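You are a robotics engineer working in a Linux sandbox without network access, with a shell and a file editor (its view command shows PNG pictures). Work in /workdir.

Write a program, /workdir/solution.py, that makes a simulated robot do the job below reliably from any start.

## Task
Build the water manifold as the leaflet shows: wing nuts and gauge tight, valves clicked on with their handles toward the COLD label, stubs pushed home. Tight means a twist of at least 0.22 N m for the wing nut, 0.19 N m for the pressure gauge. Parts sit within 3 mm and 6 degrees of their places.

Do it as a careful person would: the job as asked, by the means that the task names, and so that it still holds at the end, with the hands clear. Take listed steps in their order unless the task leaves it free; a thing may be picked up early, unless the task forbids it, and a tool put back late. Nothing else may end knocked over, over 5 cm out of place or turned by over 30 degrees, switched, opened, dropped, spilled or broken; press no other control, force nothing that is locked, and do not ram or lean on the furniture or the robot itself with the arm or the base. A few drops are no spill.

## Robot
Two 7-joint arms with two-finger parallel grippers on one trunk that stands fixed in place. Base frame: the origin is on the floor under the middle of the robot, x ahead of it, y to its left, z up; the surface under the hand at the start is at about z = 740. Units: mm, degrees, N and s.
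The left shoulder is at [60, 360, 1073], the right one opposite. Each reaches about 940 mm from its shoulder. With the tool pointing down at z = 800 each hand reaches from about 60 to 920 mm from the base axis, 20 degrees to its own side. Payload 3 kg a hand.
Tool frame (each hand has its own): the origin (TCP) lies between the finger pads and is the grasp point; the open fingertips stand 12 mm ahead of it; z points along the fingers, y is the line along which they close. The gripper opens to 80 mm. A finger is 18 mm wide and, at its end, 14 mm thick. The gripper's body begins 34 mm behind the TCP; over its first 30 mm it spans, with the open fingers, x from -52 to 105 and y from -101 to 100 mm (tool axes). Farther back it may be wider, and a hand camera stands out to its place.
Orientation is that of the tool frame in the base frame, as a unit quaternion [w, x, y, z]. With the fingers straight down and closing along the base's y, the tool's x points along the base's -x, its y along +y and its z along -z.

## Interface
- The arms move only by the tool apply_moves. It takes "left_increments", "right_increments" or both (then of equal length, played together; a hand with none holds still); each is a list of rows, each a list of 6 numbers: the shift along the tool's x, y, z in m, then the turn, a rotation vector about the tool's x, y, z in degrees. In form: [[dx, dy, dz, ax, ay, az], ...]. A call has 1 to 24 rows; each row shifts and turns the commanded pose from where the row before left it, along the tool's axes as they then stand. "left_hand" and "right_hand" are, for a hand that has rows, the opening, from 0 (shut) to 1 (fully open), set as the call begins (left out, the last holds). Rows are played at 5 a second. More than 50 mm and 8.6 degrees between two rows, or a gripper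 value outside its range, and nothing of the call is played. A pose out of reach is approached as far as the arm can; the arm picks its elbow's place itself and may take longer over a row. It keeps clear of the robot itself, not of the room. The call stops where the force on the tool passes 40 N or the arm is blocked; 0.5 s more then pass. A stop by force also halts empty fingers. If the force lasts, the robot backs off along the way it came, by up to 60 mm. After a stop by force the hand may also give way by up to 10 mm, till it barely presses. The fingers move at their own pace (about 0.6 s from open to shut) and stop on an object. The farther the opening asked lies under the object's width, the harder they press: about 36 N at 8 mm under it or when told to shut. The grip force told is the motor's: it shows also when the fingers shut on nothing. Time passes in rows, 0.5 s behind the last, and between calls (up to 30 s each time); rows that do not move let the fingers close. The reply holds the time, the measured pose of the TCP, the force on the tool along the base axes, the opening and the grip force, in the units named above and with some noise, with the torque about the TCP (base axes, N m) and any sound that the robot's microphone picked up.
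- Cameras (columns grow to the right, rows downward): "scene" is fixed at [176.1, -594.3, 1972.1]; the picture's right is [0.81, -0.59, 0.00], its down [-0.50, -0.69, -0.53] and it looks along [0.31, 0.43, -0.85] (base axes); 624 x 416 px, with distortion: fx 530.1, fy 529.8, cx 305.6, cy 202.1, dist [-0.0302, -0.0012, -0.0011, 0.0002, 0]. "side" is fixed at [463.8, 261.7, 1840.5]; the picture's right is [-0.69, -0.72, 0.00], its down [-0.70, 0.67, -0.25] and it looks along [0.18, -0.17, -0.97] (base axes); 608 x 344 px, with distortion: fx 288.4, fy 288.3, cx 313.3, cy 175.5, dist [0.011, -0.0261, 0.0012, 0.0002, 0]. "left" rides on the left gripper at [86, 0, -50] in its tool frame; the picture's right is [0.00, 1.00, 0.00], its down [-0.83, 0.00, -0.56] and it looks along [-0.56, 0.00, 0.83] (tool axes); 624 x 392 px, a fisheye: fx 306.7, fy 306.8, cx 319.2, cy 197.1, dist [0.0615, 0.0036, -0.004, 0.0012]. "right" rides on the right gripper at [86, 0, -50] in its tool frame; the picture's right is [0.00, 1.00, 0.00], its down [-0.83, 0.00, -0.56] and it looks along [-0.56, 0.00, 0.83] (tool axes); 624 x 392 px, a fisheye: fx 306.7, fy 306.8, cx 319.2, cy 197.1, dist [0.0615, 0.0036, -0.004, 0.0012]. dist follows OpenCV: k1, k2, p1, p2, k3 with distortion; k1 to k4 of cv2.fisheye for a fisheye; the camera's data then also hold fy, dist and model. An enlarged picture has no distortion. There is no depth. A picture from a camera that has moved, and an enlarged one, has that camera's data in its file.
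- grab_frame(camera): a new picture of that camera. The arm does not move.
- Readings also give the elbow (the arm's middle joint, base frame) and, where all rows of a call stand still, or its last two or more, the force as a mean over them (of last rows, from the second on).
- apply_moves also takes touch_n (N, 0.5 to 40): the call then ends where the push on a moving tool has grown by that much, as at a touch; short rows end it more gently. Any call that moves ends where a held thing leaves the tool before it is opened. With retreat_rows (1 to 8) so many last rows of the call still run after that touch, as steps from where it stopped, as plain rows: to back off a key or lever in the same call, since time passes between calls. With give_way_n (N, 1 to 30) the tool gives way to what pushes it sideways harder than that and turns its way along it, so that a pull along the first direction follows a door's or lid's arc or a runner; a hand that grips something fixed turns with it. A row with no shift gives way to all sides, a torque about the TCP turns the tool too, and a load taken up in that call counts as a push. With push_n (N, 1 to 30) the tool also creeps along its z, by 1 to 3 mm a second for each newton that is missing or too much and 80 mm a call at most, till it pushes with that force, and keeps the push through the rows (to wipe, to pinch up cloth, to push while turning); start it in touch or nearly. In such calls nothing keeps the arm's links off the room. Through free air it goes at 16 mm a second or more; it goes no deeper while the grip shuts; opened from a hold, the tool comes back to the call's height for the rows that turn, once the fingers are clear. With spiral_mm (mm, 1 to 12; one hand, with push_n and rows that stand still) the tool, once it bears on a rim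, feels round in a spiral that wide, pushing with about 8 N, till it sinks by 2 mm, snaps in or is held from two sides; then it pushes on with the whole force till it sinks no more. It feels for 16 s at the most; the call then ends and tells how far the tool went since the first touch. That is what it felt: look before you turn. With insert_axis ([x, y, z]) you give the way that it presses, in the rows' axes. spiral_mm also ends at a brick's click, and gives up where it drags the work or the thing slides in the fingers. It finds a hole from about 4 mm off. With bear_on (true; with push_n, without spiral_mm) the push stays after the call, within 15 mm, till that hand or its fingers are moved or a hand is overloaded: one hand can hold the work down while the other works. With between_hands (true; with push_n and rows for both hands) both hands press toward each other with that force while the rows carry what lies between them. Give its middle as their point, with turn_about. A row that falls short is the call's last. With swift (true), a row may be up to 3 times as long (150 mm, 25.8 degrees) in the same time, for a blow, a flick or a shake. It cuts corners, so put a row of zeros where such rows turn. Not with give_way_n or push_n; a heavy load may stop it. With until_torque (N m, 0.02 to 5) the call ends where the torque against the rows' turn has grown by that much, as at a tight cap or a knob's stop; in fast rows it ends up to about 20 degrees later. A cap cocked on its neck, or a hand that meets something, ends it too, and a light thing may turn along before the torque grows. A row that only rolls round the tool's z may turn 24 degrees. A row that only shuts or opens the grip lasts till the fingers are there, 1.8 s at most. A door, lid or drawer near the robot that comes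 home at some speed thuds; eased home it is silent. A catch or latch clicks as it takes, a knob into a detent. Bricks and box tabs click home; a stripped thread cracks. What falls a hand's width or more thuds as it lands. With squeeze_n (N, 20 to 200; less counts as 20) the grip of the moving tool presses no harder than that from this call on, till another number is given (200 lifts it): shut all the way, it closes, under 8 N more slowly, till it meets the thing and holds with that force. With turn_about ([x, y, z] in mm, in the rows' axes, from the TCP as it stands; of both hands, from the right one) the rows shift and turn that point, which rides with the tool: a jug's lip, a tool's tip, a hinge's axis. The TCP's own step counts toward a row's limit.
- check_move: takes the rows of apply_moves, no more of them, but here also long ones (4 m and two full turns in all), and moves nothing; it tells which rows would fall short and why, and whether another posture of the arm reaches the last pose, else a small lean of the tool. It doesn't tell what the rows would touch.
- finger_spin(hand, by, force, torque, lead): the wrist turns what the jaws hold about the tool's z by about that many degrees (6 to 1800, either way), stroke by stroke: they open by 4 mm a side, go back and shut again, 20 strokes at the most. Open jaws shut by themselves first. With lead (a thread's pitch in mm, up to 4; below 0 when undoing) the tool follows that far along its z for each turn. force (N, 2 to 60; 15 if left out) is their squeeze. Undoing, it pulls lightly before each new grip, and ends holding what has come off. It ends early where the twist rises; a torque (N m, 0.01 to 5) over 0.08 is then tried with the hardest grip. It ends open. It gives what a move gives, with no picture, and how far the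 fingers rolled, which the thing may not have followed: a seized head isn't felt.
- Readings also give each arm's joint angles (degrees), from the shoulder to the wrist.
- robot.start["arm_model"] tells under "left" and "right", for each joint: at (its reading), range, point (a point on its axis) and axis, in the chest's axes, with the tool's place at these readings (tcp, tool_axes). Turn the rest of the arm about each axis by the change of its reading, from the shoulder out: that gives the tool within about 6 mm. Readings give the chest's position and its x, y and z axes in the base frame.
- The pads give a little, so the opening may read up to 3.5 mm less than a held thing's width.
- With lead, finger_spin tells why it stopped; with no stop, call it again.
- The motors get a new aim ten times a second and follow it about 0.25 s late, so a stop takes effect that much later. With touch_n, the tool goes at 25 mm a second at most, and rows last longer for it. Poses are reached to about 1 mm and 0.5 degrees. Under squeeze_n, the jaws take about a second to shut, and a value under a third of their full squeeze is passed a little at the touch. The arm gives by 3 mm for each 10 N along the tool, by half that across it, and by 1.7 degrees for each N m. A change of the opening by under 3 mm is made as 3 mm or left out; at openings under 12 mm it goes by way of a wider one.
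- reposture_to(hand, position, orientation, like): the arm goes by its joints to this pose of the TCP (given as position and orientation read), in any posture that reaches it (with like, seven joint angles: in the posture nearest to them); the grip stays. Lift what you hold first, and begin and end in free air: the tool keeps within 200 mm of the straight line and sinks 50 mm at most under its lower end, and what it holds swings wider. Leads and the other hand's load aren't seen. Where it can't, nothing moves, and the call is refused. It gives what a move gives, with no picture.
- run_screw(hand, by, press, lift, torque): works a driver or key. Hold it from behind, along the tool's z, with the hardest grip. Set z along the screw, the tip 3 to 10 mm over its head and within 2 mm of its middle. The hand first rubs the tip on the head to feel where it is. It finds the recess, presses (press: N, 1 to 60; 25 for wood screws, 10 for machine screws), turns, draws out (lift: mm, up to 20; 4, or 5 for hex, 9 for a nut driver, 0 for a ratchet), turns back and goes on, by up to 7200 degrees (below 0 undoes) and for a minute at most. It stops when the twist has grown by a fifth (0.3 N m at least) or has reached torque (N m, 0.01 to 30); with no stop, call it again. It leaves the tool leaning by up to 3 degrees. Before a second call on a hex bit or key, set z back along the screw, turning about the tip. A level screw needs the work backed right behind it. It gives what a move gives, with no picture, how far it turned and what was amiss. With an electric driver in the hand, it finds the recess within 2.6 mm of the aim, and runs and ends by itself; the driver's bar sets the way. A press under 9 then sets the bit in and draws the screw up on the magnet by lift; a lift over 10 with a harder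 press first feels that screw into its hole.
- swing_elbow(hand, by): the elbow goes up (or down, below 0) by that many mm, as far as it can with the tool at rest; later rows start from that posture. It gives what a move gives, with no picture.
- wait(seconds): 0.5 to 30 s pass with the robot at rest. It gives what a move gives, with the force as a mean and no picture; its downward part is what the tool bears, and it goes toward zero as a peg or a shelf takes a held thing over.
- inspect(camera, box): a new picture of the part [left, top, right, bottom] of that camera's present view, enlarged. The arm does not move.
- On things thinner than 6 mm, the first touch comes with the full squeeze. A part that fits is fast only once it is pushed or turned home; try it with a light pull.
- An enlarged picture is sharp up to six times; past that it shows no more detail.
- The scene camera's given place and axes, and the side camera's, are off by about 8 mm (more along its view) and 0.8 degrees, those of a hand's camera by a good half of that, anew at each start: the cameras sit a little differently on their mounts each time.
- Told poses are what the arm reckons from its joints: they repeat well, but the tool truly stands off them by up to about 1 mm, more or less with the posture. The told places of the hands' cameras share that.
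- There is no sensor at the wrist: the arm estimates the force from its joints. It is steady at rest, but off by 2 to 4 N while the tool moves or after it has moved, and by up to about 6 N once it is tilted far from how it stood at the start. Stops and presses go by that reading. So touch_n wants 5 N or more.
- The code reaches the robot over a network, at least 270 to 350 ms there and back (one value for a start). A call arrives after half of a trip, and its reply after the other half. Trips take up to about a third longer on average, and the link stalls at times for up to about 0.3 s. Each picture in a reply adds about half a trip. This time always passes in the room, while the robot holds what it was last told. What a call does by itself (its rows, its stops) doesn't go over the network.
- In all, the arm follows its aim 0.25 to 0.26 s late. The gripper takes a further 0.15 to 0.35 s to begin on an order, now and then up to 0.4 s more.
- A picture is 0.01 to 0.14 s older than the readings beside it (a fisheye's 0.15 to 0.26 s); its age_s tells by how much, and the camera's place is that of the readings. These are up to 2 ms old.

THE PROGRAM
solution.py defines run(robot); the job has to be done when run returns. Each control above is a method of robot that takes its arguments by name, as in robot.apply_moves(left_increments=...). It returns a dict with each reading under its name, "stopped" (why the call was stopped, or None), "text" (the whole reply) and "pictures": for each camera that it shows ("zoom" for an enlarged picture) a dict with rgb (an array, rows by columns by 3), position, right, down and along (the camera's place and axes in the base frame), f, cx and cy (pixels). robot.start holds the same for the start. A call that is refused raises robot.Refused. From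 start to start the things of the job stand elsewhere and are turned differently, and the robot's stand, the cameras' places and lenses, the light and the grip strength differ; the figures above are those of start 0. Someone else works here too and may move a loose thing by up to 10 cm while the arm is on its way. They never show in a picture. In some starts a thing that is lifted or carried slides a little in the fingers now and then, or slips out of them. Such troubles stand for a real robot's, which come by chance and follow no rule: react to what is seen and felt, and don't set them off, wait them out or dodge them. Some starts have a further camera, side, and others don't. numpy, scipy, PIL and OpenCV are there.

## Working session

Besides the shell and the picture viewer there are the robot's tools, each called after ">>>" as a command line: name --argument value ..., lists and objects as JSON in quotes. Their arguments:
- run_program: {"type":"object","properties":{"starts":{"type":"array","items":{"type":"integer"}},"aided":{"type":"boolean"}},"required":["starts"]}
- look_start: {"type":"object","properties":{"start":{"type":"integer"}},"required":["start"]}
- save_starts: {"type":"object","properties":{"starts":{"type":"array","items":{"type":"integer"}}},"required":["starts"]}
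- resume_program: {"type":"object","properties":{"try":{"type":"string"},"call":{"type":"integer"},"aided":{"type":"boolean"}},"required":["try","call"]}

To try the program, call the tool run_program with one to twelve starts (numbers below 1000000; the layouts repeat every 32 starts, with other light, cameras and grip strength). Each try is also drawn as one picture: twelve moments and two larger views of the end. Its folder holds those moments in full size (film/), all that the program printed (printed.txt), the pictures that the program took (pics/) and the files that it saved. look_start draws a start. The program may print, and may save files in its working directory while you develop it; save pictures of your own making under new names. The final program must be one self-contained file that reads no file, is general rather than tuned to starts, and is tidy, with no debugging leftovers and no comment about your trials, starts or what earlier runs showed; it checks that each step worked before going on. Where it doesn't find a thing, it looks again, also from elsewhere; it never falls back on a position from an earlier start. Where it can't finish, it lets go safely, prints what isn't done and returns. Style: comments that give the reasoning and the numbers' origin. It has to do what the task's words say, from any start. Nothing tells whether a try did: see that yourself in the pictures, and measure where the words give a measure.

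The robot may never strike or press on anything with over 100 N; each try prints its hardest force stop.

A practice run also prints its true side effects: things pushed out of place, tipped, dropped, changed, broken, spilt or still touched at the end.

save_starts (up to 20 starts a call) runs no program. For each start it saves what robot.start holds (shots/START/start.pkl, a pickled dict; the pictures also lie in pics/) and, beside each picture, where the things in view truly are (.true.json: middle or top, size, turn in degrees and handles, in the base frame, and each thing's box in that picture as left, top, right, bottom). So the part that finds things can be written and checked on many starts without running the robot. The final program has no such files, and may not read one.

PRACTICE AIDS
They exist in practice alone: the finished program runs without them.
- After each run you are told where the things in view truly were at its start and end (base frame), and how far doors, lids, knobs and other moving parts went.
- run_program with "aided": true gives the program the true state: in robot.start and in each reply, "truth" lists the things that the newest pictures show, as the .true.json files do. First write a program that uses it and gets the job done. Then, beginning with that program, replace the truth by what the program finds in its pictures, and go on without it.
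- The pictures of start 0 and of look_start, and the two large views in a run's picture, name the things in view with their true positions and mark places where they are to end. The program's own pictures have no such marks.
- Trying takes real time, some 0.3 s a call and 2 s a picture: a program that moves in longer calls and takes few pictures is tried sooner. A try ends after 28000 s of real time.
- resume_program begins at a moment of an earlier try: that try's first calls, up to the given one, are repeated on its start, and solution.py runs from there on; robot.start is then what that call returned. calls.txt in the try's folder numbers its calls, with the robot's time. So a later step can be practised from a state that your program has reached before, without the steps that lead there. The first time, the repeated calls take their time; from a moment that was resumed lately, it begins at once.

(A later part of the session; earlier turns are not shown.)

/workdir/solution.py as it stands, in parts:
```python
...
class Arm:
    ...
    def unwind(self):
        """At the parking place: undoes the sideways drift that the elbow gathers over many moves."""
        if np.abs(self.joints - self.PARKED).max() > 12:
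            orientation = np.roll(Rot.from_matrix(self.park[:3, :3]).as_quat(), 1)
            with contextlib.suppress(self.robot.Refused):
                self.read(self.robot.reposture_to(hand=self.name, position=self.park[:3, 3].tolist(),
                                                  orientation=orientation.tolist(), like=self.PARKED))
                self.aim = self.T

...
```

View /tmp/s266b.png

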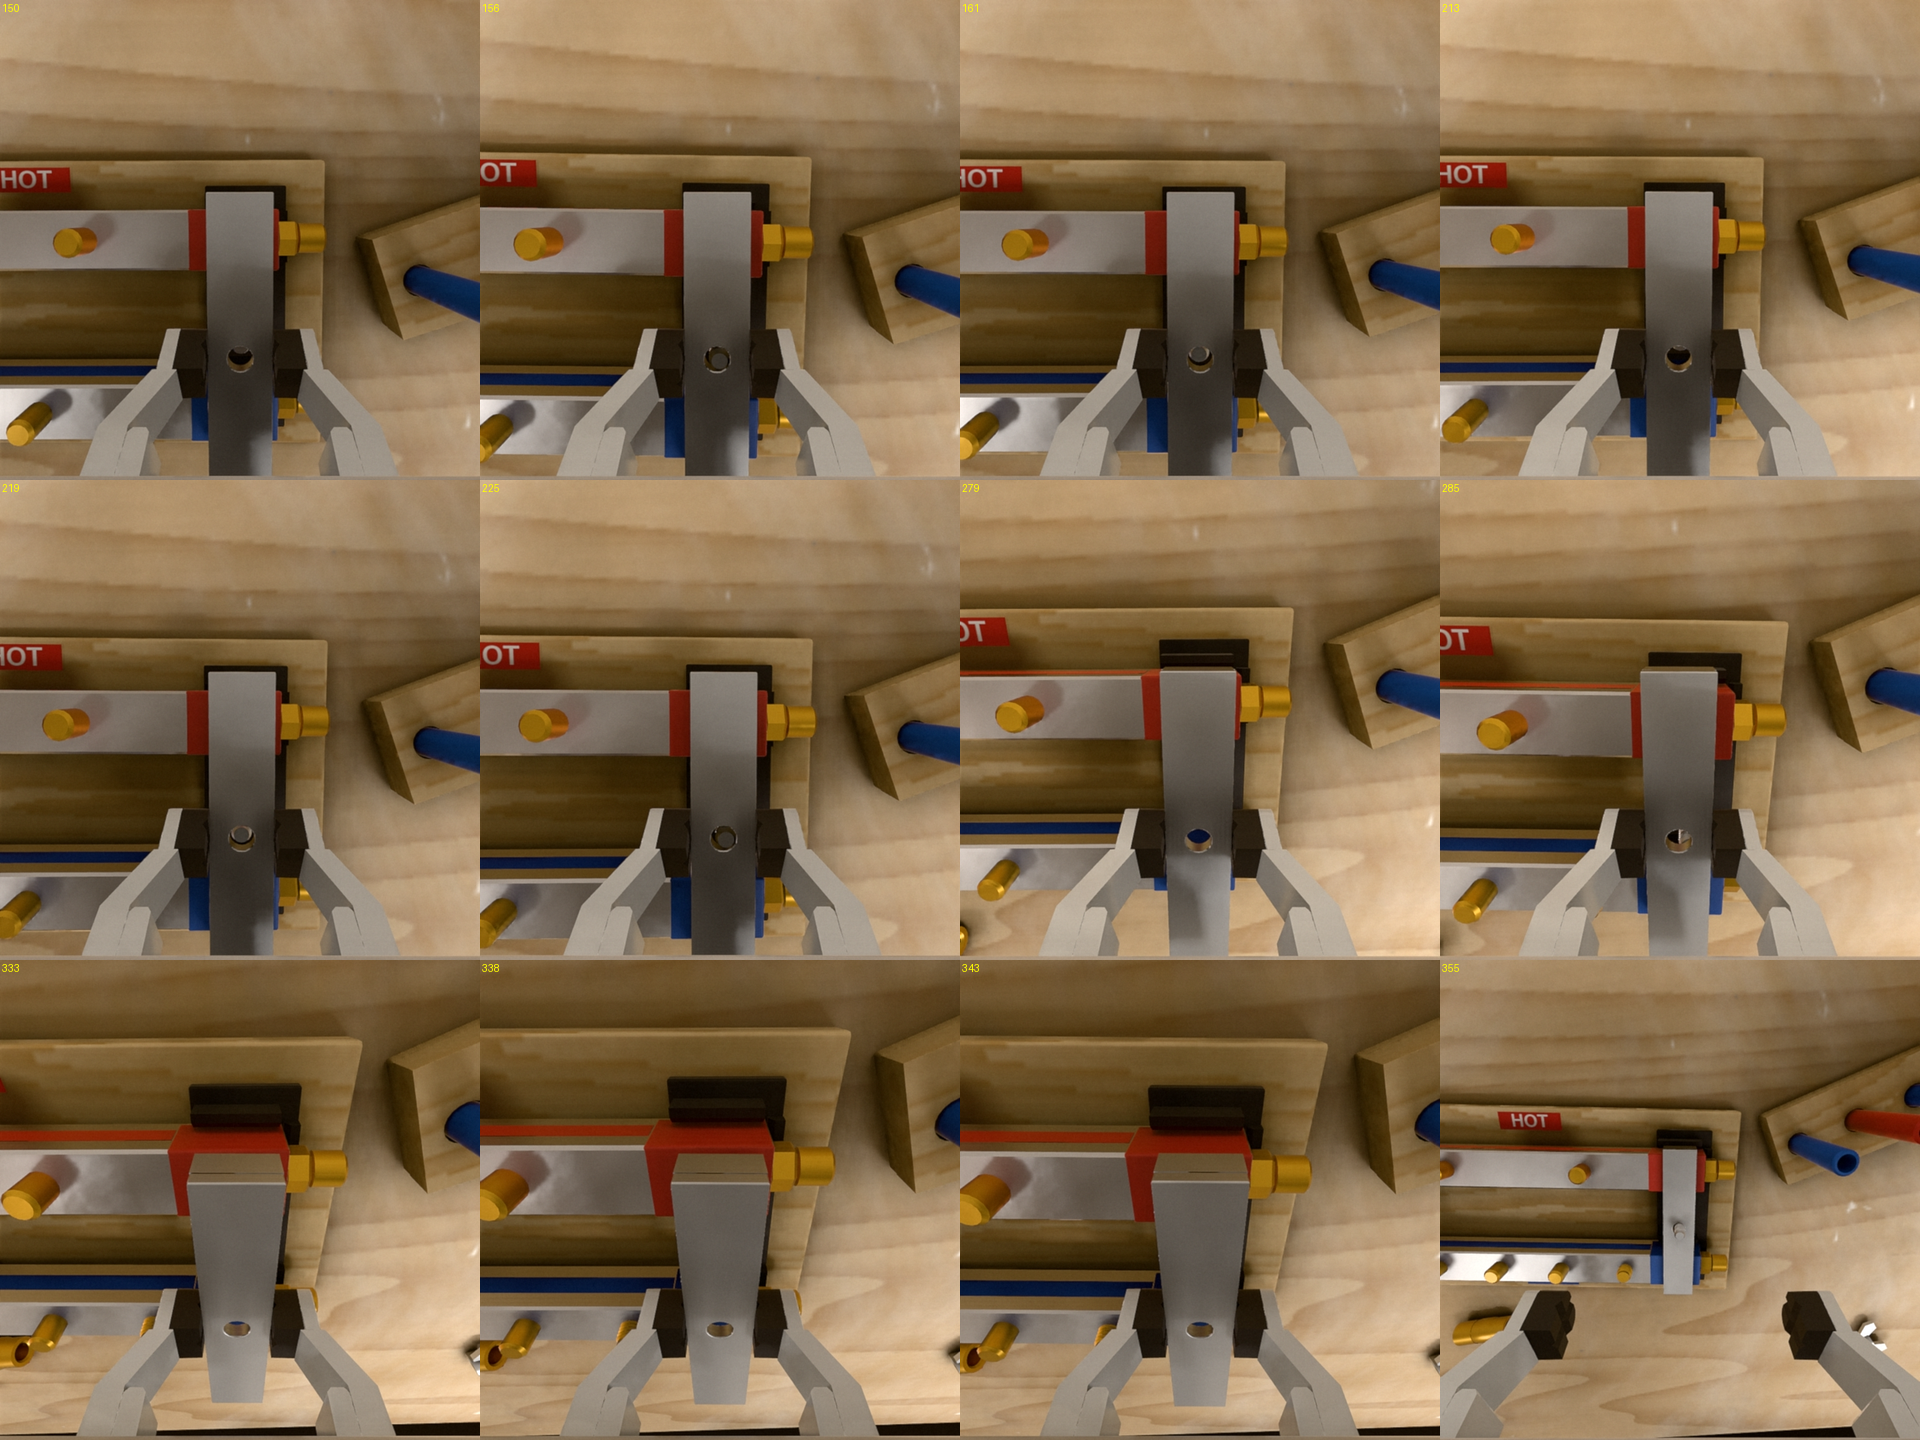

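>>> save_starts --starts '[266]'

```text
shots/266: start.pkl, pics/000_scene.true.json, pics/000_right.true.json, pics/000_left.true.json, pics/000_side.true.json
```

```bash
cd /workdir; cat runs/044_start266/pics/150_zoom.json; echo; sed -n 1,45p src/d_vision.py; grep -n "def begin" -A32 src/f_search.py; grep -n "def sight_fingers" -A22 src/*.py; grep -n "def refined" -A12 src/f_search.py; grep -n "GOOD" src/f_search.py | head -2; cat /tmp/s232.py | head -30
```

```text
{"position": [649.1, -123.7, 911.4], "right": [-0.0053, -1.0, -0.0062], "down": [-0.9975, 0.0049, 0.0713], "along": [-0.0714, 0.0065, -0.9975], "f": 382.9, "cx": 314.3, "cy": 309.9, "age_s": 0.207}


# ---------------------------------------------------------------------------------------------
# Seeing: a coarse search by colour, then a fit of the shape's edges to the pictures
# ---------------------------------------------------------------------------------------------

# The hand camera's nominal place in the tool frame.
CAMERA = pose(np.transpose([[0, 1, 0], [-0.827, 0, -0.5622], [-0.5622, 0, 0.827]]), [86.3, 0, -51])


def tints(rgb):
    """Red over green, green over blue and brightness, as logarithms: light only adds to them."""
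    logs = np.log(cv2.GaussianBlur(rgb.astype(np.float32), (0, 0), 0.8) + 8)
    return logs[..., 0] - logs[..., 1], logs[..., 1] - logs[..., 2], logs.mean(2)


def sample(image, uv):
    uv = uv.astype(np.float32)
    return cv2.remap(image, uv[..., 0], uv[..., 1], cv2.INTER_LINEAR)


class View:
    """One enlarged picture of a hand camera; these have no distortion."""

    def __init__(self, picture, arm):
        self.arm = arm
        self.told = pose(np.transpose([picture['right'], picture['down'], picture['along']]),
                         picture['position'])
        self.f, self.centre = picture['f'], np.array([picture['cx'], picture['cy']])
        self.slack = np.zeros(3)        # how far the arm truly stood off its told pose
        self.rgb = picture['rgb']
        smooth = cv2.GaussianBlur(self.rgb.astype(np.float32), (0, 0), 0.9)
        slopes = [cv2.Sobel(smooth, -1, *d) / 8 for d in ((1, 0), (0, 1))]
        self.opening = arm.opening
        self.cover_fingers()
        # A survey holds ten views at once, so these are kept as small integers.
        self.maps = np.uint8(255 * self._classify(slopes) + 0.5)
        self.slopes = [np.int16(256 * slope) for slope in slopes]

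    def share(self, colour, uv):
        return sample(self.maps[colour], uv) / 255

    def cover_fingers(self):
        self.free = np.zeros(self.rgb.shape[:2], np.float32)
        self.free[3:-3, 3:-3] = 1
264:    def begin(self, views):
265-        """From the first views, by which the cameras' mounts are measured too."""
266-        evidence = Evidence(views, [])
267-        self.bench = evidence.bench()
268-        marks = [Thing(kind, starts[0], FLAT) for kind in (BOARD, *MANIFOLD.values())
269-                 for starts in itertools.islice(evidence.sweep(kind, self.bench), 1)]
270-        fit(marks, views, reaches=(12, 9, 5, 3), calibrate=True)
271-        self.search(views)
272-        rough = self.of(LEAFLET, RACK)
273-        fit(self.without(*rough), views, rough, (3, 2, 1), calibrate=True)
274-
275-    def update(self, views, focus):
276-        """Looks anew for whatever is not clearly where it was."""
277-        if self.of(BOARD):
278-            self.follow_board(views)
279-        doubted = []
280-        for thing in self.loose() + self.of(PEG_BOARD, STAND):
281-            score, found = settle(thing, [thing.T], views, self.without(thing))
282-            thing.put(found.T)
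283-            if score < GOOD:
284-                self.things.remove(thing)
285-                doubted.append((score, thing))
286-        self.search(views, focus, doubted)
287-
288-    def follow(self, thing, view):
289-        """Fits a loose thing to a close view, in which it may have rolled away; False if it is not
290-        seen. A search in one picture is easily misled, so its find has to be good; a poor fit will
291-        do only just where the thing was expected."""
292-        others = self.without(thing)
293-        score, found = settle(thing, [thing.T], [view], others)
294-        if score < GOOD:
295-            places = Evidence([view], others).sweep(thing.kind, self.bench, thing.middle)
296-            fits = candidates(thing.kind, 1, places, [view], others)
src/d_vision.py:100:def sight_fingers(views):
src/d_vision.py-101-    """A first measure of where a camera sits, good to 1 mm: the two black patches that stay put
src/d_vision.py-102-    in like views from several places are the open fingertips."""
src/d_vision.py-103-    view = views[0]
src/d_vision.py-104-    dark = np.uint8(np.median([v.maps[BLACK] for v in views], 0) > 127)
src/d_vision.py-105-    dark = cv2.morphologyEx(dark, cv2.MORPH_OPEN, np.ones((9, 9)))
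src/d_vision.py-106-    _, _, sizes, middles = cv2.connectedComponentsWithStats(dark)
src/d_vision.py-107-    middles = middles[1 + np.argsort(-sizes[1:, cv2.CC_STAT_AREA])[:2]]
src/d_vision.py-108-    rays = np.c_[(middles[np.argsort(middles[:, 0])] - view.centre) / view.f, np.ones(len(middles))]
src/d_vision.py-109-    tips = apply(inv(CAMERA), [[-1.6, -46, 2.3], [-1.6, 46, 2.3]])
src/d_vision.py-110-    if len(rays) == 2:
src/d_vision.py-111-        place = tips.mean(0) - rays.mean(0) * norm(tips[1] - tips[0]) / norm(rays[1] - rays[0])
src/d_vision.py-112-        if norm(place) < 25:
src/d_vision.py-113-            view.arm.mount = shift(*place)
src/d_vision.py-114-    for view in views:
src/d_vision.py-115-        view.cover_fingers()
src/d_vision.py-116-
src/d_vision.py-117-
src/d_vision.py-118-def in_sight(points, thing, view, others):
src/d_vision.py-119-    """Which points of a thing are in the picture, hidden by no finger, no other thing and not by itself."""
src/d_vision.py-120-    eye = view.camera[:3, 3]
src/d_vision.py-121-    spread = lambda t: np.degrees(np.arcsin(min(1, t.shape.radius / norm(t.middle - eye))))
src/d_vision.py-122-    seen = sample(view.free, view.project(points)[0][None])[0] > 0.99
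186:def refined(thing, views, others, reaches):
187-    for reach in reaches:
188-        snap(thing, views, others, reach)
189-    fit([thing], views, others, (1.5,), slack=0.001)
190-    return quality(thing, views, others), thing
191-
192-
193-def best_of(fits, doubted=None, doubt=0):
194-    return max(fits, key=lambda found: found[0] - doubt * (found[1] is doubted))
195-
196-
197-def settle(like, starts, views, others):
198-    """The quality of the best fit from these starting poses, and a copy of the thing at that fit."""
9:# The quality of a fit: a true one mostly lies above GOOD, and seldom below FAIR; a false one below POOR.
10:GOOD, FAIR, POOR = 0.42, 0.3, 0.19
import sys;ARGS=sys.argv[1:];sys.argv=sys.argv[:1]
exec(open('/workdir/tools/staged.py').read())
d='/workdir/runs/040_start232/pics/'
fs=sorted(glob.glob(d+'*_zoom.json'),key=lambda f:int(f.split('/')[-1].split('_')[0]))
def vw(f,arm):
    p=json.load(open(f));p['rgb']=cv2.imread(f[:-4]+'png')[...,::-1].copy();return View(p,arm)
J=Job(Fake(8,0));L,R_=J.arms
V=[vw(f,L) for f in fs[:5]];sight_fingers(V);W=[vw(f,R_) for f in fs[5:10]];sight_fingers(W)
J.scene.begin(V+W)
pickle.dump(([(t.kind.name,t.T) for t in J.scene.things],[a.mount for a in J.arms],[a.wood for a in J.arms]),open('/tmp/s232a.pkl','wb'))
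for t in J.scene.things: print(t.kind.name,t.middle.round(1),round(angle(t.T[:3,2],UP)))
k=[f.split('/')[-1][:3] for f in fs].index('223')
V=[vw(f,L) for f in fs[k:k+5]]+[vw(f,R_) for f in fs[k+5:k+10]]
J.scene.things=J.scene.without(*J.scene.of(*MANIFOLD.values(),STRAP,NUT));J.scene.search(V,np.array([900,-100,750.]))
pickle.dump([(t.kind.name,t.T) for t in J.scene.things],open('/tmp/s232b.pkl','wb'))
for t in J.scene.things: print(' ',t.kind.name,t.middle.round(1),round(angle(t.T[:3,2],UP)))
```

```bash
cd /workdir; cmp solution.py old/solution_0840_clean.py && echo same; wc -l solution.py; ls runs | tail -12; grep -nE "open\(|pickle|truth|imread|np\.load" solution.py | head
```

```text
same
2261 solution.py
043_start234
043_start264
044_start256
044_start260
044_start261
044_start263
044_start266
044_start267
044_start268
044_start270
044_start271
044_start296
```

```bash
cd /workdir; for s in 296 266 256 260 261 263 267 268 270 271; do echo "=== $s"; cat runs/044_start$s/printed.txt | cut -c1-220; done; ls runs/044_start256; head -5 runs/044_start256/calls.txt | cut -c1-300
```

```text
=== 296
=== 266
Setback: the strap at the inlet end does not go in
Setback: the strap at the inlet end does not go in
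Setback: the board is not where it was
Setback: the strap at the inlet end does not go in
Setback: the red valve met something on its way down
=== 256
Setback: the left hand was stopped on its way
Setback: the left hand was stopped on its way
Setback: the left hand was stopped on its way
Setback: the left hand was stopped on its way
=== 260
Setback: the right hand was stopped on its way
Setback: the left hand was stopped on its way
Setback: the cold manifold does not sit right
Setback: the wing nut is not seen in the fingers
Setback: the wing nut has swung in the fingers
=== 261
Setback: the cold manifold does not sit right
Setback: the left hand was stopped on its way
Setback: the left hand was stopped on its way
Setback: the left hand was stopped on its way
=== 263
Setback: the step does not come to an end
=== 267
=== 268
=== 270
Setback: the right hand was stopped on its way
Setback: the strap is not seen in the fingers
Setback: the left hand was stopped on its way
Setback: the left hand was stopped on its way
=== 271
calls.txt
film
film.png
pics
printed.txt
solution.py
1 1.1 s apply_moves
2 2.3 s apply_moves
3 4.8 s apply_moves
4 7.9 s apply_moves
5 8.3 s inspect
```

```bash
cd /workdir; grep -n "stopped on its way" -B14 -A6 solution.py | head -120; grep -n "come to an end" -B14 -A6 solution.py | head -60
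```

```text
1946-
1947-    def fly(self, arm, goal, **options):
1948-        """Takes the tool straight up, and across to a safe height above goal."""
1949-        outline = np.vstack([BODY, finger_points(40)]
1950-                            + ([apply(inv(arm.hold), arm.load.shape.skin[:200])] if arm.load else []))
1951-        poses = arm.line(arm.aim, goal)
1952-        points, relief = apply(poses, outline), Relief(self.scene.without(arm.load))
1953-        # The hand also stays over any small part that someone may have put in its way.
1954-        room = np.min([relief.above(points, 30) - 25, points[..., 2].min(1) - TABLE - 75,
1955-                       arm.reach.headroom(poses, *arm.reach.posture(poses)[:2], relief) - 20], 0)
1956-        heights = poses[:, 2, 3] - np.minimum(room, 0)
1957-        poses[:, 2, 3] = np.minimum(np.maximum.accumulate(heights), np.maximum.accumulate(heights[::-1])[::-1])
1958-        rise = [poses[0]] * 2 if poses[0, 2, 3] > arm.aim[2, 3] + 3 else []
1959-        if not arm.move(*rise, *poses[1:], poses[-1], **options):
1960:            raise Setback(f'the {arm.name} hand was stopped on its way')
1961-
1962-    def rise(self, arm, **options):
1963-        self.fly(arm, arm.aim, **options)
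1964-
1965-    def travel(self, arm, goal, **options):
1966-        """Flies to goal once the other arm is parked. An arm whose elbow has drifted is parked too."""
1785-
1786-    def do(self, seats):
1787-        """One step of the leaflet. After a setback the hands are freed and all is looked at again."""
1788-        setbacks, best = 0, 0
1789-        while setbacks <= self.SETBACKS:
1790-            try:
1791-                if setbacks or not self.surveys:
1792-                    for arm in self.arms:
1793-                        self.free_hand(arm)
1794-                    self.survey()
1795-                # A part may be dragged, and set down twice on its way, and then has to be made fast.
1796-                for _ in range(6 * len(seats) + 1):
1797-                    if not self.advance(seats):
1798-                        return
1799:                raise Setback('the step does not come to an end')
1800-            except Exception as setback:    # a refused call, or a fit that fails outright, is one as well
1801-                print('Setback:', setback if isinstance(setback, Setback) else repr(setback))
1802-                done = sum(seat.done for seat in seats)
1803-                setbacks, best = (1, done) if done > best else (setbacks + 1, best)
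1804-        raise Setback('too many setbacks')
1805-
```

```bash
cd /workdir; ls runs/044_start256/pics | wc -l; ls runs/044_start256/pics | grep -v json | sed -n 1,400p | tr '\n' ' ' | cut -c1-5000; echo; ls tools; sed -n 1,60p solution.py
```

```text
382
000_left.png 000_right.png 000_scene.png 000_side.png 006_zoom.png 008_zoom.png 011_zoom.png 013_zoom.png 016_zoom.png 021_zoom.png 024_zoom.png 026_zoom.png 029_zoom.png 031_zoom.png 037_zoom.png 048_zoom.png 051_zoom.png 055_zoom.png 057_zoom.png 060_zoom.png 062_zoom.png 065_zoom.png 070_zoom.png 072_zoom.png 074_zoom.png 077_zoom.png 079_zoom.png 083_zoom.png 094_zoom.png 096_zoom.png 098_zoom.png 101_zoom.png 103_zoom.png 105_zoom.png 107_zoom.png 111_zoom.png 113_zoom.png 115_zoom.png 117_zoom.png 120_zoom.png 125_zoom.png 135_zoom.png 137_zoom.png 140_zoom.png 142_zoom.png 144_zoom.png 146_zoom.png 148_zoom.png 153_zoom.png 155_zoom.png 157_zoom.png 159_zoom.png 162_zoom.png 165_zoom.png 169_zoom.png 171_zoom.png 172_zoom.png 174_zoom.png 179_zoom.png 183_zoom.png 188_zoom.png 189_zoom.png 191_zoom.png 195_zoom.png 199_zoom.png 203_zoom.png 204_zoom.png 206_zoom.png 211_zoom.png 213_zoom.png 217_zoom.png 218_zoom.png 220_zoom.png 225_zoom.png 227_zoom.png 231_zoom.png 238_zoom.png 242_zoom.png 243_zoom.png 246_zoom.png 250_zoom.png 254_zoom.png 336_zoom.png 341_zoom.png 345_zoom.png 350_zoom.png 356_zoom.png 357_zoom.png 359_zoom.png 363_zoom.png 365_zoom.png 435_zoom.png 439_zoom.png 443_zoom.png 444_zoom.png 447_zoom.png 451_zoom.png 453_zoom.png 534_zoom.png 538_zoom.png 543_zoom.png 547_zoom.png 551_zoom.png 556_zoom.png 561_zoom.png 562_zoom.png 565_zoom.png 571_zoom.png 575_zoom.png 579_zoom.png 587_zoom.png 591_zoom.png 598_zoom.png 602_zoom.png 603_zoom.png 605_zoom.png 611_zoom.png 614_zoom.png 618_zoom.png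 624_zoom.png 628_zoom.png 636_zoom.png 640_zoom.png 641_zoom.png 643_zoom.png 649_zoom.png 651_zoom.png 654_zoom.png 656_zoom.png 658_zoom.png 661_zoom.png 664_zoom.png 668_zoom.png 674_zoom.png 678_zoom.png 686_zoom.png 690_zoom.png 691_zoom.png 693_zoom.png 699_zoom.png 704_zoom.png 714_zoom.png 716_zoom.png 718_zoom.png 720_zoom.png 722_zoom.png 724_zoom.png 726_zoom.png 729_zoom.png 731_zoom.png 733_zoom.png 735_zoom.png 737_zoom.png 741_zoom.png 745_zoom.png 750_zoom.png 755_zoom.png 760_zoom.png 764_zoom.png 765_zoom.png 767_zoom.png 774_zoom.png 776_zoom.png 779_zoom.png 781_zoom.png 784_zoom.png 787_zoom.png 791_zoom.png 792_zoom.png 794_zoom.png 800_zoom.png 802_zoom.png 806_zoom.png 807_zoom.png 809_zoom.png 815_zoom.png 818_zoom.png 822_zoom.png 823_zoom.png 825_zoom.png 831_zoom.png 833_zoom.png 837_zoom.png 838_zoom.png 840_zoom.png 847_zoom.png 849_zoom.png 853_zoom.png 854_zoom.png 856_zoom.png 863_zoom.png 

all.sh
base.py
build.sh
cal.py
chk.py
crop.py
data.py
dls.py
ed.py
f1.py
f2.py
f3.py
f4.py
f5.py
f6.py
f7.py
f8.py
fake.py
first.py
fits.py
fitshape.py
lg.sh
list.py
mont.py
ortho.py
plan.py
ps.sh
reach.py
rec.py
s1.py
show.py
staged.py
stuck.py
su.sh
surv.py
sv.py
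t1.py
tile.py
x.sh
"""Builds the water manifold as the leaflet shows.

Both hand cameras survey the bench, and shapes of the parts are fitted to the pictures. The steps are
then done in the leaflet's order, one arm at a time. For each part a planner finds a hold, and sets the
part down on the way if it has to be turned over or handed across. Each fit is lined up from one close
picture of both the part and its seat, and is checked by sight and by touch before the work goes on.
After any setback the hands are freed and the bench is surveyed anew.

Lengths are in mm, angles in degrees unless said otherwise, and forces in N.
"""
import contextlib
import functools
import itertools

import cv2
import numpy as np
from scipy.ndimage import grey_dilation
from scipy.spatial import ConvexHull, cKDTree
from scipy.spatial.transform import Rotation as Rot


# ---------------------------------------------------------------------------------------------
# Poses: 4 x 4 matrices in mm, singly or in stacks
# ---------------------------------------------------------------------------------------------

def pose(R=np.eye(3), p=(0, 0, 0)):
    R, p = np.asarray(R, float), np.asarray(p, float)
    T = np.zeros(np.broadcast_shapes(R.shape[:-2], p.shape[:-1]) + (4, 4))
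    T[..., :3, :3], T[..., :3, 3], T[..., 3, 3] = R, p, 1
    return T


def shift(x=0, y=0, z=0):
    return pose(p=np.stack(np.broadcast_arrays(x, y, z), -1))


def turn(axis, degrees):
    vector = np.multiply.outer(np.radians(degrees), np.eye(3)['xyz'.index(axis)])
    return pose(Rot.from_rotvec(vector).as_matrix())


def inv(T):
    R = np.swapaxes(T[..., :3, :3], -1, -2)
    return pose(R, -(R @ T[..., :3, 3:])[..., 0])


def apply(T, points):
    points = np.asarray(points, float)
    if points.ndim == 1:
        return T[..., :3, :3] @ points + T[..., :3, 3]
    return points @ np.swapaxes(T[..., :3, :3], -1, -2) + T[..., None, :3, 3]


def nudge(T, step):
    """T shifted by step[:3] and turned about its own origin by the rotation vector step[3:]."""
    step = np.asarray(step, float)
    return pose(Rot.from_rotvec(step[..., 3:]).as_matrix() @ T[..., :3, :3],
                T[..., :3, 3] + step[..., :3])
```

View /workdir/runs/044_start256/film.png

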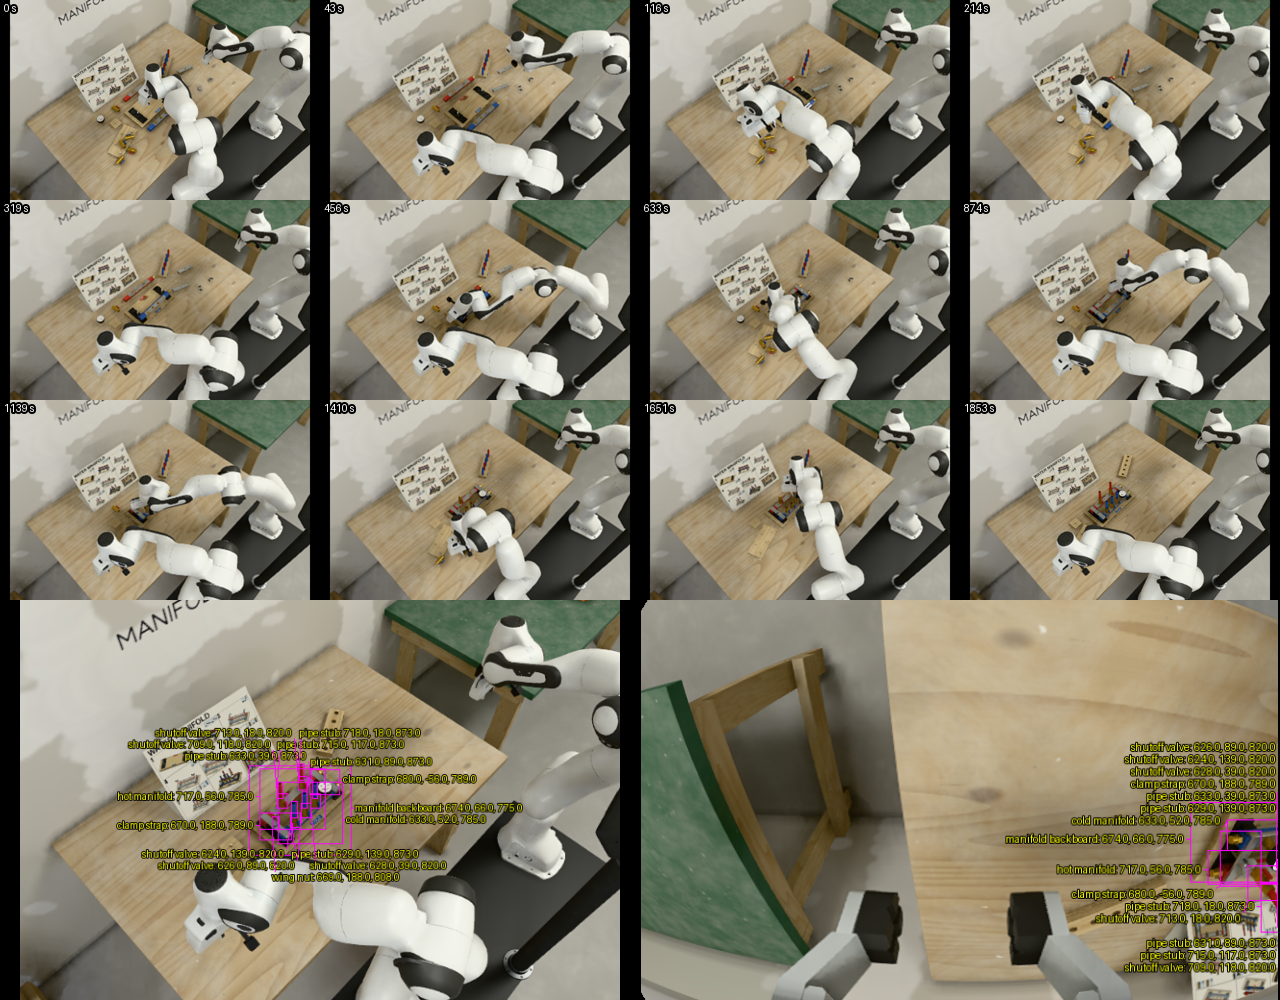

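```bash
cd /workdir; cat tools/mont.py | head -30; for s in 256; do awk '{printf "%s:%s:%s ", $1,$2,$4}' runs/044_start$s/calls.txt | sed 's/apply_moves/m/g; s/inspect/I/g; s/reposture_to/R/g' | cut -c1-2600; done; echo; grep -n "def free_hand" -A40 solution.py; grep -n "    def move" -A45 solution.py
```

```text
import sys,pickle,cv2,numpy as np
# top-down orthophoto of the table from the scene camera
def proj(c,P):
    d=P-np.array(c['position'])
    x=d@np.array(c['right']);y=d@np.array(c['down']);z=d@np.array(c['along'])
    a=x/z;b=y/z
    k=c.get('dist',[0]*5)
    if c.get('model')=='fisheye':
        r=np.hypot(x,y);th=np.arctan2(r,z)
        thd=th*(1+k[0]*th**2+k[1]*th**4+k[2]*th**6+k[3]*th**8)
        a=x/np.maximum(r,1e-9)*thd;b=y/np.maximum(r,1e-9)*thd
    elif c.get('model')=='radial':
        r2=a*a+b*b;s=1+k[0]*r2+k[1]*r2*r2+k[4]*r2**3
        a,b=a*s+2*k[2]*a*b+k[3]*(r2+2*a*a),b*s+k[2]*(r2+2*b*b)+2*k[3]*a*b
    return np.stack([c['f']*a+c['cx'],c.get('fy',c['f'])*b+c['cy']],-1)
def ortho(c,x0,x1,y0,y1,z,res):
    xs=np.arange(x1,x0,-res);ys=np.arange(y1,y0,-res)
    X,Y=np.meshgrid(xs,ys,indexing='ij')
    uv=proj(c,np.stack([X,Y,np.full_like(X,z)],-1).astype(float)).astype(np.float32)
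    return cv2.remap(c['rgb'],uv[...,0],uv[...,1],cv2.INTER_CUBIC)
if __name__=='__main__':
    ims=[]
    for s in map(int,sys.argv[2:]):
        d=pickle.load(open(f'shots/{s}/start.pkl','rb'))
        im=d['pictures']['scene']['rgb']
        im=cv2.resize(im,(624,416)).copy()
        cv2.putText(im,str(s),(5,25),0,0.9,(255,255,0),2)
        ims.append(im)
    while len(ims)%3: ims.append(ims[0]*0)
    M=np.vstack([np.hstack(ims[i:i+3]) for i in range(0,len(ims),3)])
1:1.1:m 2:2.3:m 3:4.8:m 4:7.9:m 5:8.3:I 6:11.5:m 7:11.9:I 8:14.9:m 9:15.2:I 10:18.6:m 11:18.9:I 12:22.8:m 13:23.2:I 14:29.0:m 15:30.4:R 16:32.3:m 17:32.6:I 18:35.9:m 19:36.3:I 20:39.3:m 21:39.6:I 22:42.8:m 23:43.1:I 24:47.1:m 25:47.4:I 26:83.2:m 27:84.7:R 28:88.9:m 29:89.2:I 30:95.0:m 31:96.4:m 32:98.0:m 33:99.4:m 34:100.7:m 35:102.5:m 36:103.8:m 37:105.7:m 38:106.1:I 39:109.9:m 40:110.2:I 41:116.0:m 42:117.5:m 43:117.8:I 44:120.8:m 45:121.1:I 46:123.7:m 47:124.0:I 48:126.9:m 49:127.2:I 50:130.9:m 51:131.3:I 52:136.1:m 53:137.6:R 54:139.7:m 55:140.0:I 56:142.9:m 57:143.2:I 58:146.0:m 59:146.3:I 60:149.1:m 61:149.4:I 62:153.1:m 63:153.4:I 64:182.0:m 65:186.2:m 66:186.5:I 67:191.8:m 68:193.2:m 69:194.5:m 70:195.9:m 71:197.1:m 72:198.7:m 73:200.0:m 74:202.4:m 75:202.7:I 76:206.5:m 77:206.8:I 78:211.0:m 79:211.3:I 80:213.8:m 81:214.1:I 82:216.4:m 83:216.8:I 84:219.4:m 85:219.7:I 86:223.3:m 87:223.6:I 88:227.5:m 89:229.5:m 90:229.8:I 91:232.2:m 92:232.6:I 93:234.8:m 94:235.1:I 95:237.8:m 96:238.1:I 97:241.7:m 98:242.0:I 99:267.4:m 100:268.9:R 101:273.0:m 102:273.3:I 103:278.7:m 104:280.1:m 105:282.2:m 106:283.7:m 107:284.9:m 108:286.5:m 109:287.8:m 110:289.7:m 111:290.1:I 112:293.9:m 113:294.2:I 114:298.2:m 115:298.6:I 116:301.8:m 117:302.1:I 118:305.1:m 119:305.4:I 120:308.6:m 121:309.0:I 122:312.9:m 123:313.3:I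 124:319.1:m 125:320.8:R 126:322.7:m 127:323.1:I 128:326.3:m 129:326.6:I 130:329.7:m 131:330.0:I 132:333.2:m 133:333.6:I 134:337.6:m 135:337.9:I 136:367.2:m 137:367.5:I 138:372.1:m 139:374.0:m 140:377.0:m 141:377.4:I 142:380.4:m 143:380.7:I 144:381.5:I 145:385.4:m 146:385.8:I 147:389.6:m 148:391.0:m 149:392.6:m 150:392.9:I 151:399.5:m 152:400.7:m 153:405.4:m 154:405.6:I 155:410.5:m 156:411.9:m 157:414.3:m 158:414.6:I 159:415.5:I 160:419.3:m 161:419.6:I 162:423.5:m 163:425.7:m 164:427.4:m 165:427.7:I 166:432.4:m 167:436.3:m 168:436.6:I 169:442.1:m 170:443.6:m 171:448.2:m 172:448.5:I 173:449.1:I 174:451.9:m 175:452.2:I 176:456.4:m 177:458.0:m 178:459.9:m 179:460.2:I 180:464.9:m 181:465.2:I 182:470.8:m 183:472.2:m 184:476.7:m 185:477.0:I 186:477.6:I 187:480.4:m 188:480.7:I 189:485.0:m 190:486.4:m 191:488.3:m 192:488.6:I 193:494.0:m 194:494.4:I 195:499.7:m 196:501.7:m 197:504.3:m 198:504.6:I 199:509.6:m 200:510.8:m 201:512.6:m 202:516.6:m 203:522.2:m 204:522.5:I 205:527.7:m 206:529.6:m 207:533.8:m 208:534.1:I 209:534.7:I 210:537.3:m 211:537.6:I 212:540.9:m 213:542.2:m 214:544.0:m 215:544.3:I 216:549.6:m 217:552.5:R 218:556.3:m 219:556.6:I 220:558.5:m 221:561.6:m 222:563.2:m 223:565.5:m 224:566.9:m 225:569.5:m 226:571.1:m 227:573.5:m 228:575.4:m 229:578.1:

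2058:    def free_hand(self, arm):
2059-        """Leaves the hand empty and clear; what it still holds is set down on the bench."""
2060-        thing = arm.load
2061-        if thing:
2062-            arm.rest(3)
2063-            thing.put(arm.T @ inv(arm.hold))
2064-        if thing and arm.opening > 3:
2065-            self.rise(arm)
2066-            thing.put(arm.aim @ inv(arm.hold))
2067-            aside = Planner(self.scene, [arm], thing).go_on(arm)
2068-            if aside:
2069-                self.travel(arm, aside.end @ arm.hold)
2070-            # It is not known how the thing hangs, so the hand feels for the bench.
2071-            low = thing.kind.grounded(arm.aim @ inv(arm.hold), TABLE - 15)
2072-            arm.descend(low @ arm.hold, 45)
2073-            thing.put(arm.T @ inv(arm.hold))
2074-        if arm.opening < 75:
2075-            self.let_go(arm)
2076-        self.rise(arm)
2077-
2078-    # Fitting
2079-
2080-    def line_up(self, arm, seat, wide):
2081-        """The tool's pose that seats its load, from one picture of both, so that the errors of
2082-        the camera and of the arm cancel."""
2083-        thing, board = arm.load, self.scene.board
2084-        thing.put(arm.T @ inv(arm.hold))
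2085-        mouth = apply(board.T @ seat.place, [0, 0, seat.depth])
2086-        view = arm.picture() if wide else arm.picture((mouth + thing.middle) / 2, thing.shape.radius + 30)
2087-        self.see_load(arm, view)
2088-        if wide or thing.kind not in MANIFOLD.values():
2089-            self.see_board(view, FLAT if wide else STILL)
2090-        else:
2091-            # From close by, a manifold may hide most of the board; then the wide picture has to do.
2092-            self.scene.follow_board([view], STILL)
2093-        goal = seat.nearest(board, thing.T)
2094-        if seat.on and not wide:
2095-            # The part below has some play of its own.
2096-            base, mouth = seat.on.thing, apply(goal, [0, 0, seat.depth])
2097-            found = refined(base.copy(base.T, STILL), [view], self.scene.without(base), (2,))[1]
2098-            goal = shift(*(apply(found.T @ inv(base.T), mouth) - mouth)[:2]) @ goal
1226:    def move(self, *path, stride=45, **options):
1227-        return self.play(self.rows(path, stride), **options)
1228-
1229-    def rest(self, rows=1, **options):
1230-        return self.play([[0.0] * 6] * rows, **options)
1231-
1232-    def descend(self, goal, gentle, touch=8, **options):
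1233-        """Lines up over goal and comes straight down to it, unless it touches something. The last
1234-        gentle mm go at 10 mm/s, so that the late stop adds only a few newtons."""
1235-        height = self.aim[2, 3] - goal[2, 3]
1236-        over, near = shift(z=height) @ goal, shift(z=min(height, gentle)) @ goal
1237-        rows = self.rows([self.aim] * ('opening' in options) + [over, near]) + self.rows([goal], 2, near)
1238-        return self.play(rows, touch_n=touch, **options)
1239-
1240-    def unwind(self):
1241-        """At the parking place: undoes the sideways drift that the elbow gathers over many moves."""
1242-        if np.abs(self.joints - self.PARKED).max() > 12:
1243-            orientation = np.roll(Rot.from_matrix(self.park[:3, :3]).as_quat(), 1)
1244-            with contextlib.suppress(self.robot.Refused):
1245-                self.read(self.robot.reposture_to(hand=self.name, position=self.park[:3, 3].tolist(),
1246-                                                  orientation=orientation.tolist(), like=self.PARKED))
1247-                self.aim = self.T
1248-
1249-    def way(self, A, B):
1250-        """The cost of travel between poses, about a third of the seconds that it takes."""
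1251-        roll = np.abs(self.reach.winding(B) - self.reach.winding(A))
1252-        return norm(B[..., :3, 3] - A[..., :3, 3]) / 700 + roll / 130
1253-
1254-    def line(self, A, B):
1255-        """Poses from A to B. Roll and lean change evenly as seen from the shoulder, so that the
1256-        joints stay between their values at the ends; the line bends only to keep off the shoulder."""
1257-        ends = np.array([A, B])
1258-        facing = lambda points: turn('z', self.reach.middle_roll(points))
1259-        outward = lambda points: (points - self.reach.shoulder) * [1, 1, 0]
1260-        own = inv(facing(ends[:, :3, 3])) @ ends
1261-        values = np.c_[ends[:, :3, 3], offset(turn('z', roll_of(own)) @ DOWN, own)[:, 3:], roll_of(own)]
1262-        nearest = min(480, *norm(outward(ends[:, :3, 3])))
1263-        for n in range(1, 80):
1264-            p, lean, roll = np.split(np.linspace(*values, n + 1), [3, 6], 1)
1265-            p = p + unit(outward(p)) * np.maximum(nearest - norm(outward(p)), 0)[:, None]
1266-            poses = pose(p=p) @ facing(p) @ nudge(turn('z', roll[:, 0]) @ DOWN, np.c_[0 * p, lean])
1267-            steps = offset(poses[:-1], poses[1:])
1268-            if norm(steps[:, :3]).max() < 38 and np.degrees(norm(steps[:, 3:])).max() < 8.3:
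1269-                break
1270-        return poses
1271-
--
1569:    def moves(self, arm, holds, stops):
1570-        """The best move to each way of putting the thing down, after a closer look at the room."""
1571-        moves, seat = [], None if stops else self.seat
1572-        for put, able, ends, costs in self.onward(arm, holds, stops):
1573-            costs = costs + able.costs + arm.way(able.picks, ends[:, None] @ able.tools)
1574-            e, k = np.unravel_index(np.argsort(costs, None)[:min(200, np.isfinite(costs).sum())], costs.shape)
1575-            costs = costs[e, k] + crowding(ends[e] @ able.tools[k], able.openings[k], self.around)
1576-            moves += [Move(arm, self.thing, able[k[i]], ends[e[i]], seat, put.roll, costs[i])
1577-                      for i in np.argsort(costs)[:1] if np.isfinite(costs[i])]
1578-        return moves
1579-
1580-    def onward(self, arm, holds, stops):
1581-        """Each way in which the held thing can be put down next, with the holds that allow it, the
1582-        thing's poses there, and for each pair of these the cost from there to the end."""
1583-        if not stops:
1584-            return [(self.kind.puts[0], *self.into_seat(arm, holds))] if self.seat else []
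1585-        return [(put, *self.onto_bench(arm, holds, put, self.worth(put.rest, stops - 1))) for put in self.kind.puts]
1586-
1587-    def into_seat(self, arm, holds):
1588-        seat, ends = self.seat, self.goal @ turn('z', self.seat.turns)
1589-        holds = holds.fitting(self.kind, self.goal, seat.lean, seat.slip)[:self.PAIRS // 4 // len(ends)]
1590-        tools = ends[:, None] @ holds.tools
1591-        costs = arm.reach.strain(tools, self.around) + seat.blindness(self.scene.board, tools)
1592-        able = np.isfinite(costs)
1593-        tools, openings = tools[able], np.broadcast_to(holds.openings, able.shape)[able]
1594-        # The camera has to see the place where the part goes in.
1595-        mouth = apply(self.goal, [0, 0, seat.depth + 4])
1596-        eyes = apply(shift(z=seat.depth + 10) @ tools, CAMERA[:3, 3])
1597-        sight = mouth + np.linspace(0.25, 1, 20)[:, None] * (eyes[:, None] - mouth)
1598-        costs[able] += (crowding(shift(z=-seat.slip) @ tools, openings, self.around)
1599-                        + (finger_room(tools, openings, self.around, 6) < 0) + 2 * (self.around.above(sight, 6) < 0))
1600-        return holds, ends, costs
1601-
1602-    def onto_bench(self, arm, holds, put, worth):
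1603-        ends, able = self.places[0] @ HOME @ put.T, np.isfinite(worth)
1604-        skin = self.kind.shape.skin[:80]
1605-        able[able] = self.around.height(apply(ends[able], np.vstack([skin, apply(put.roll, skin)])), 30).max(1) <= TABLE
1606-        holds = holds[:len(holds) * able.any()].fitting(self.kind, HOME @ put.T, put.lean)
1607-        holds = holds[:self.PAIRS // max(able.sum(), 1)]
1608-        return holds, ends[able], put.cost + worth[able, None] + self.effort(arm, ends[able, None] @ holds.tools)
1609-
1610-    def effort(self, arm, tools):
1611-        """The arm's strain, with a rough look at the room for its hand."""
1612-        costs = arm.reach.strain(tools, self.around)
1613-        able = np.isfinite(costs)
1614-        costs[able] += np.where(self.around.above(apply(tools[able], BODY_CORNERS), 26) > 0, 0, np.inf)
```

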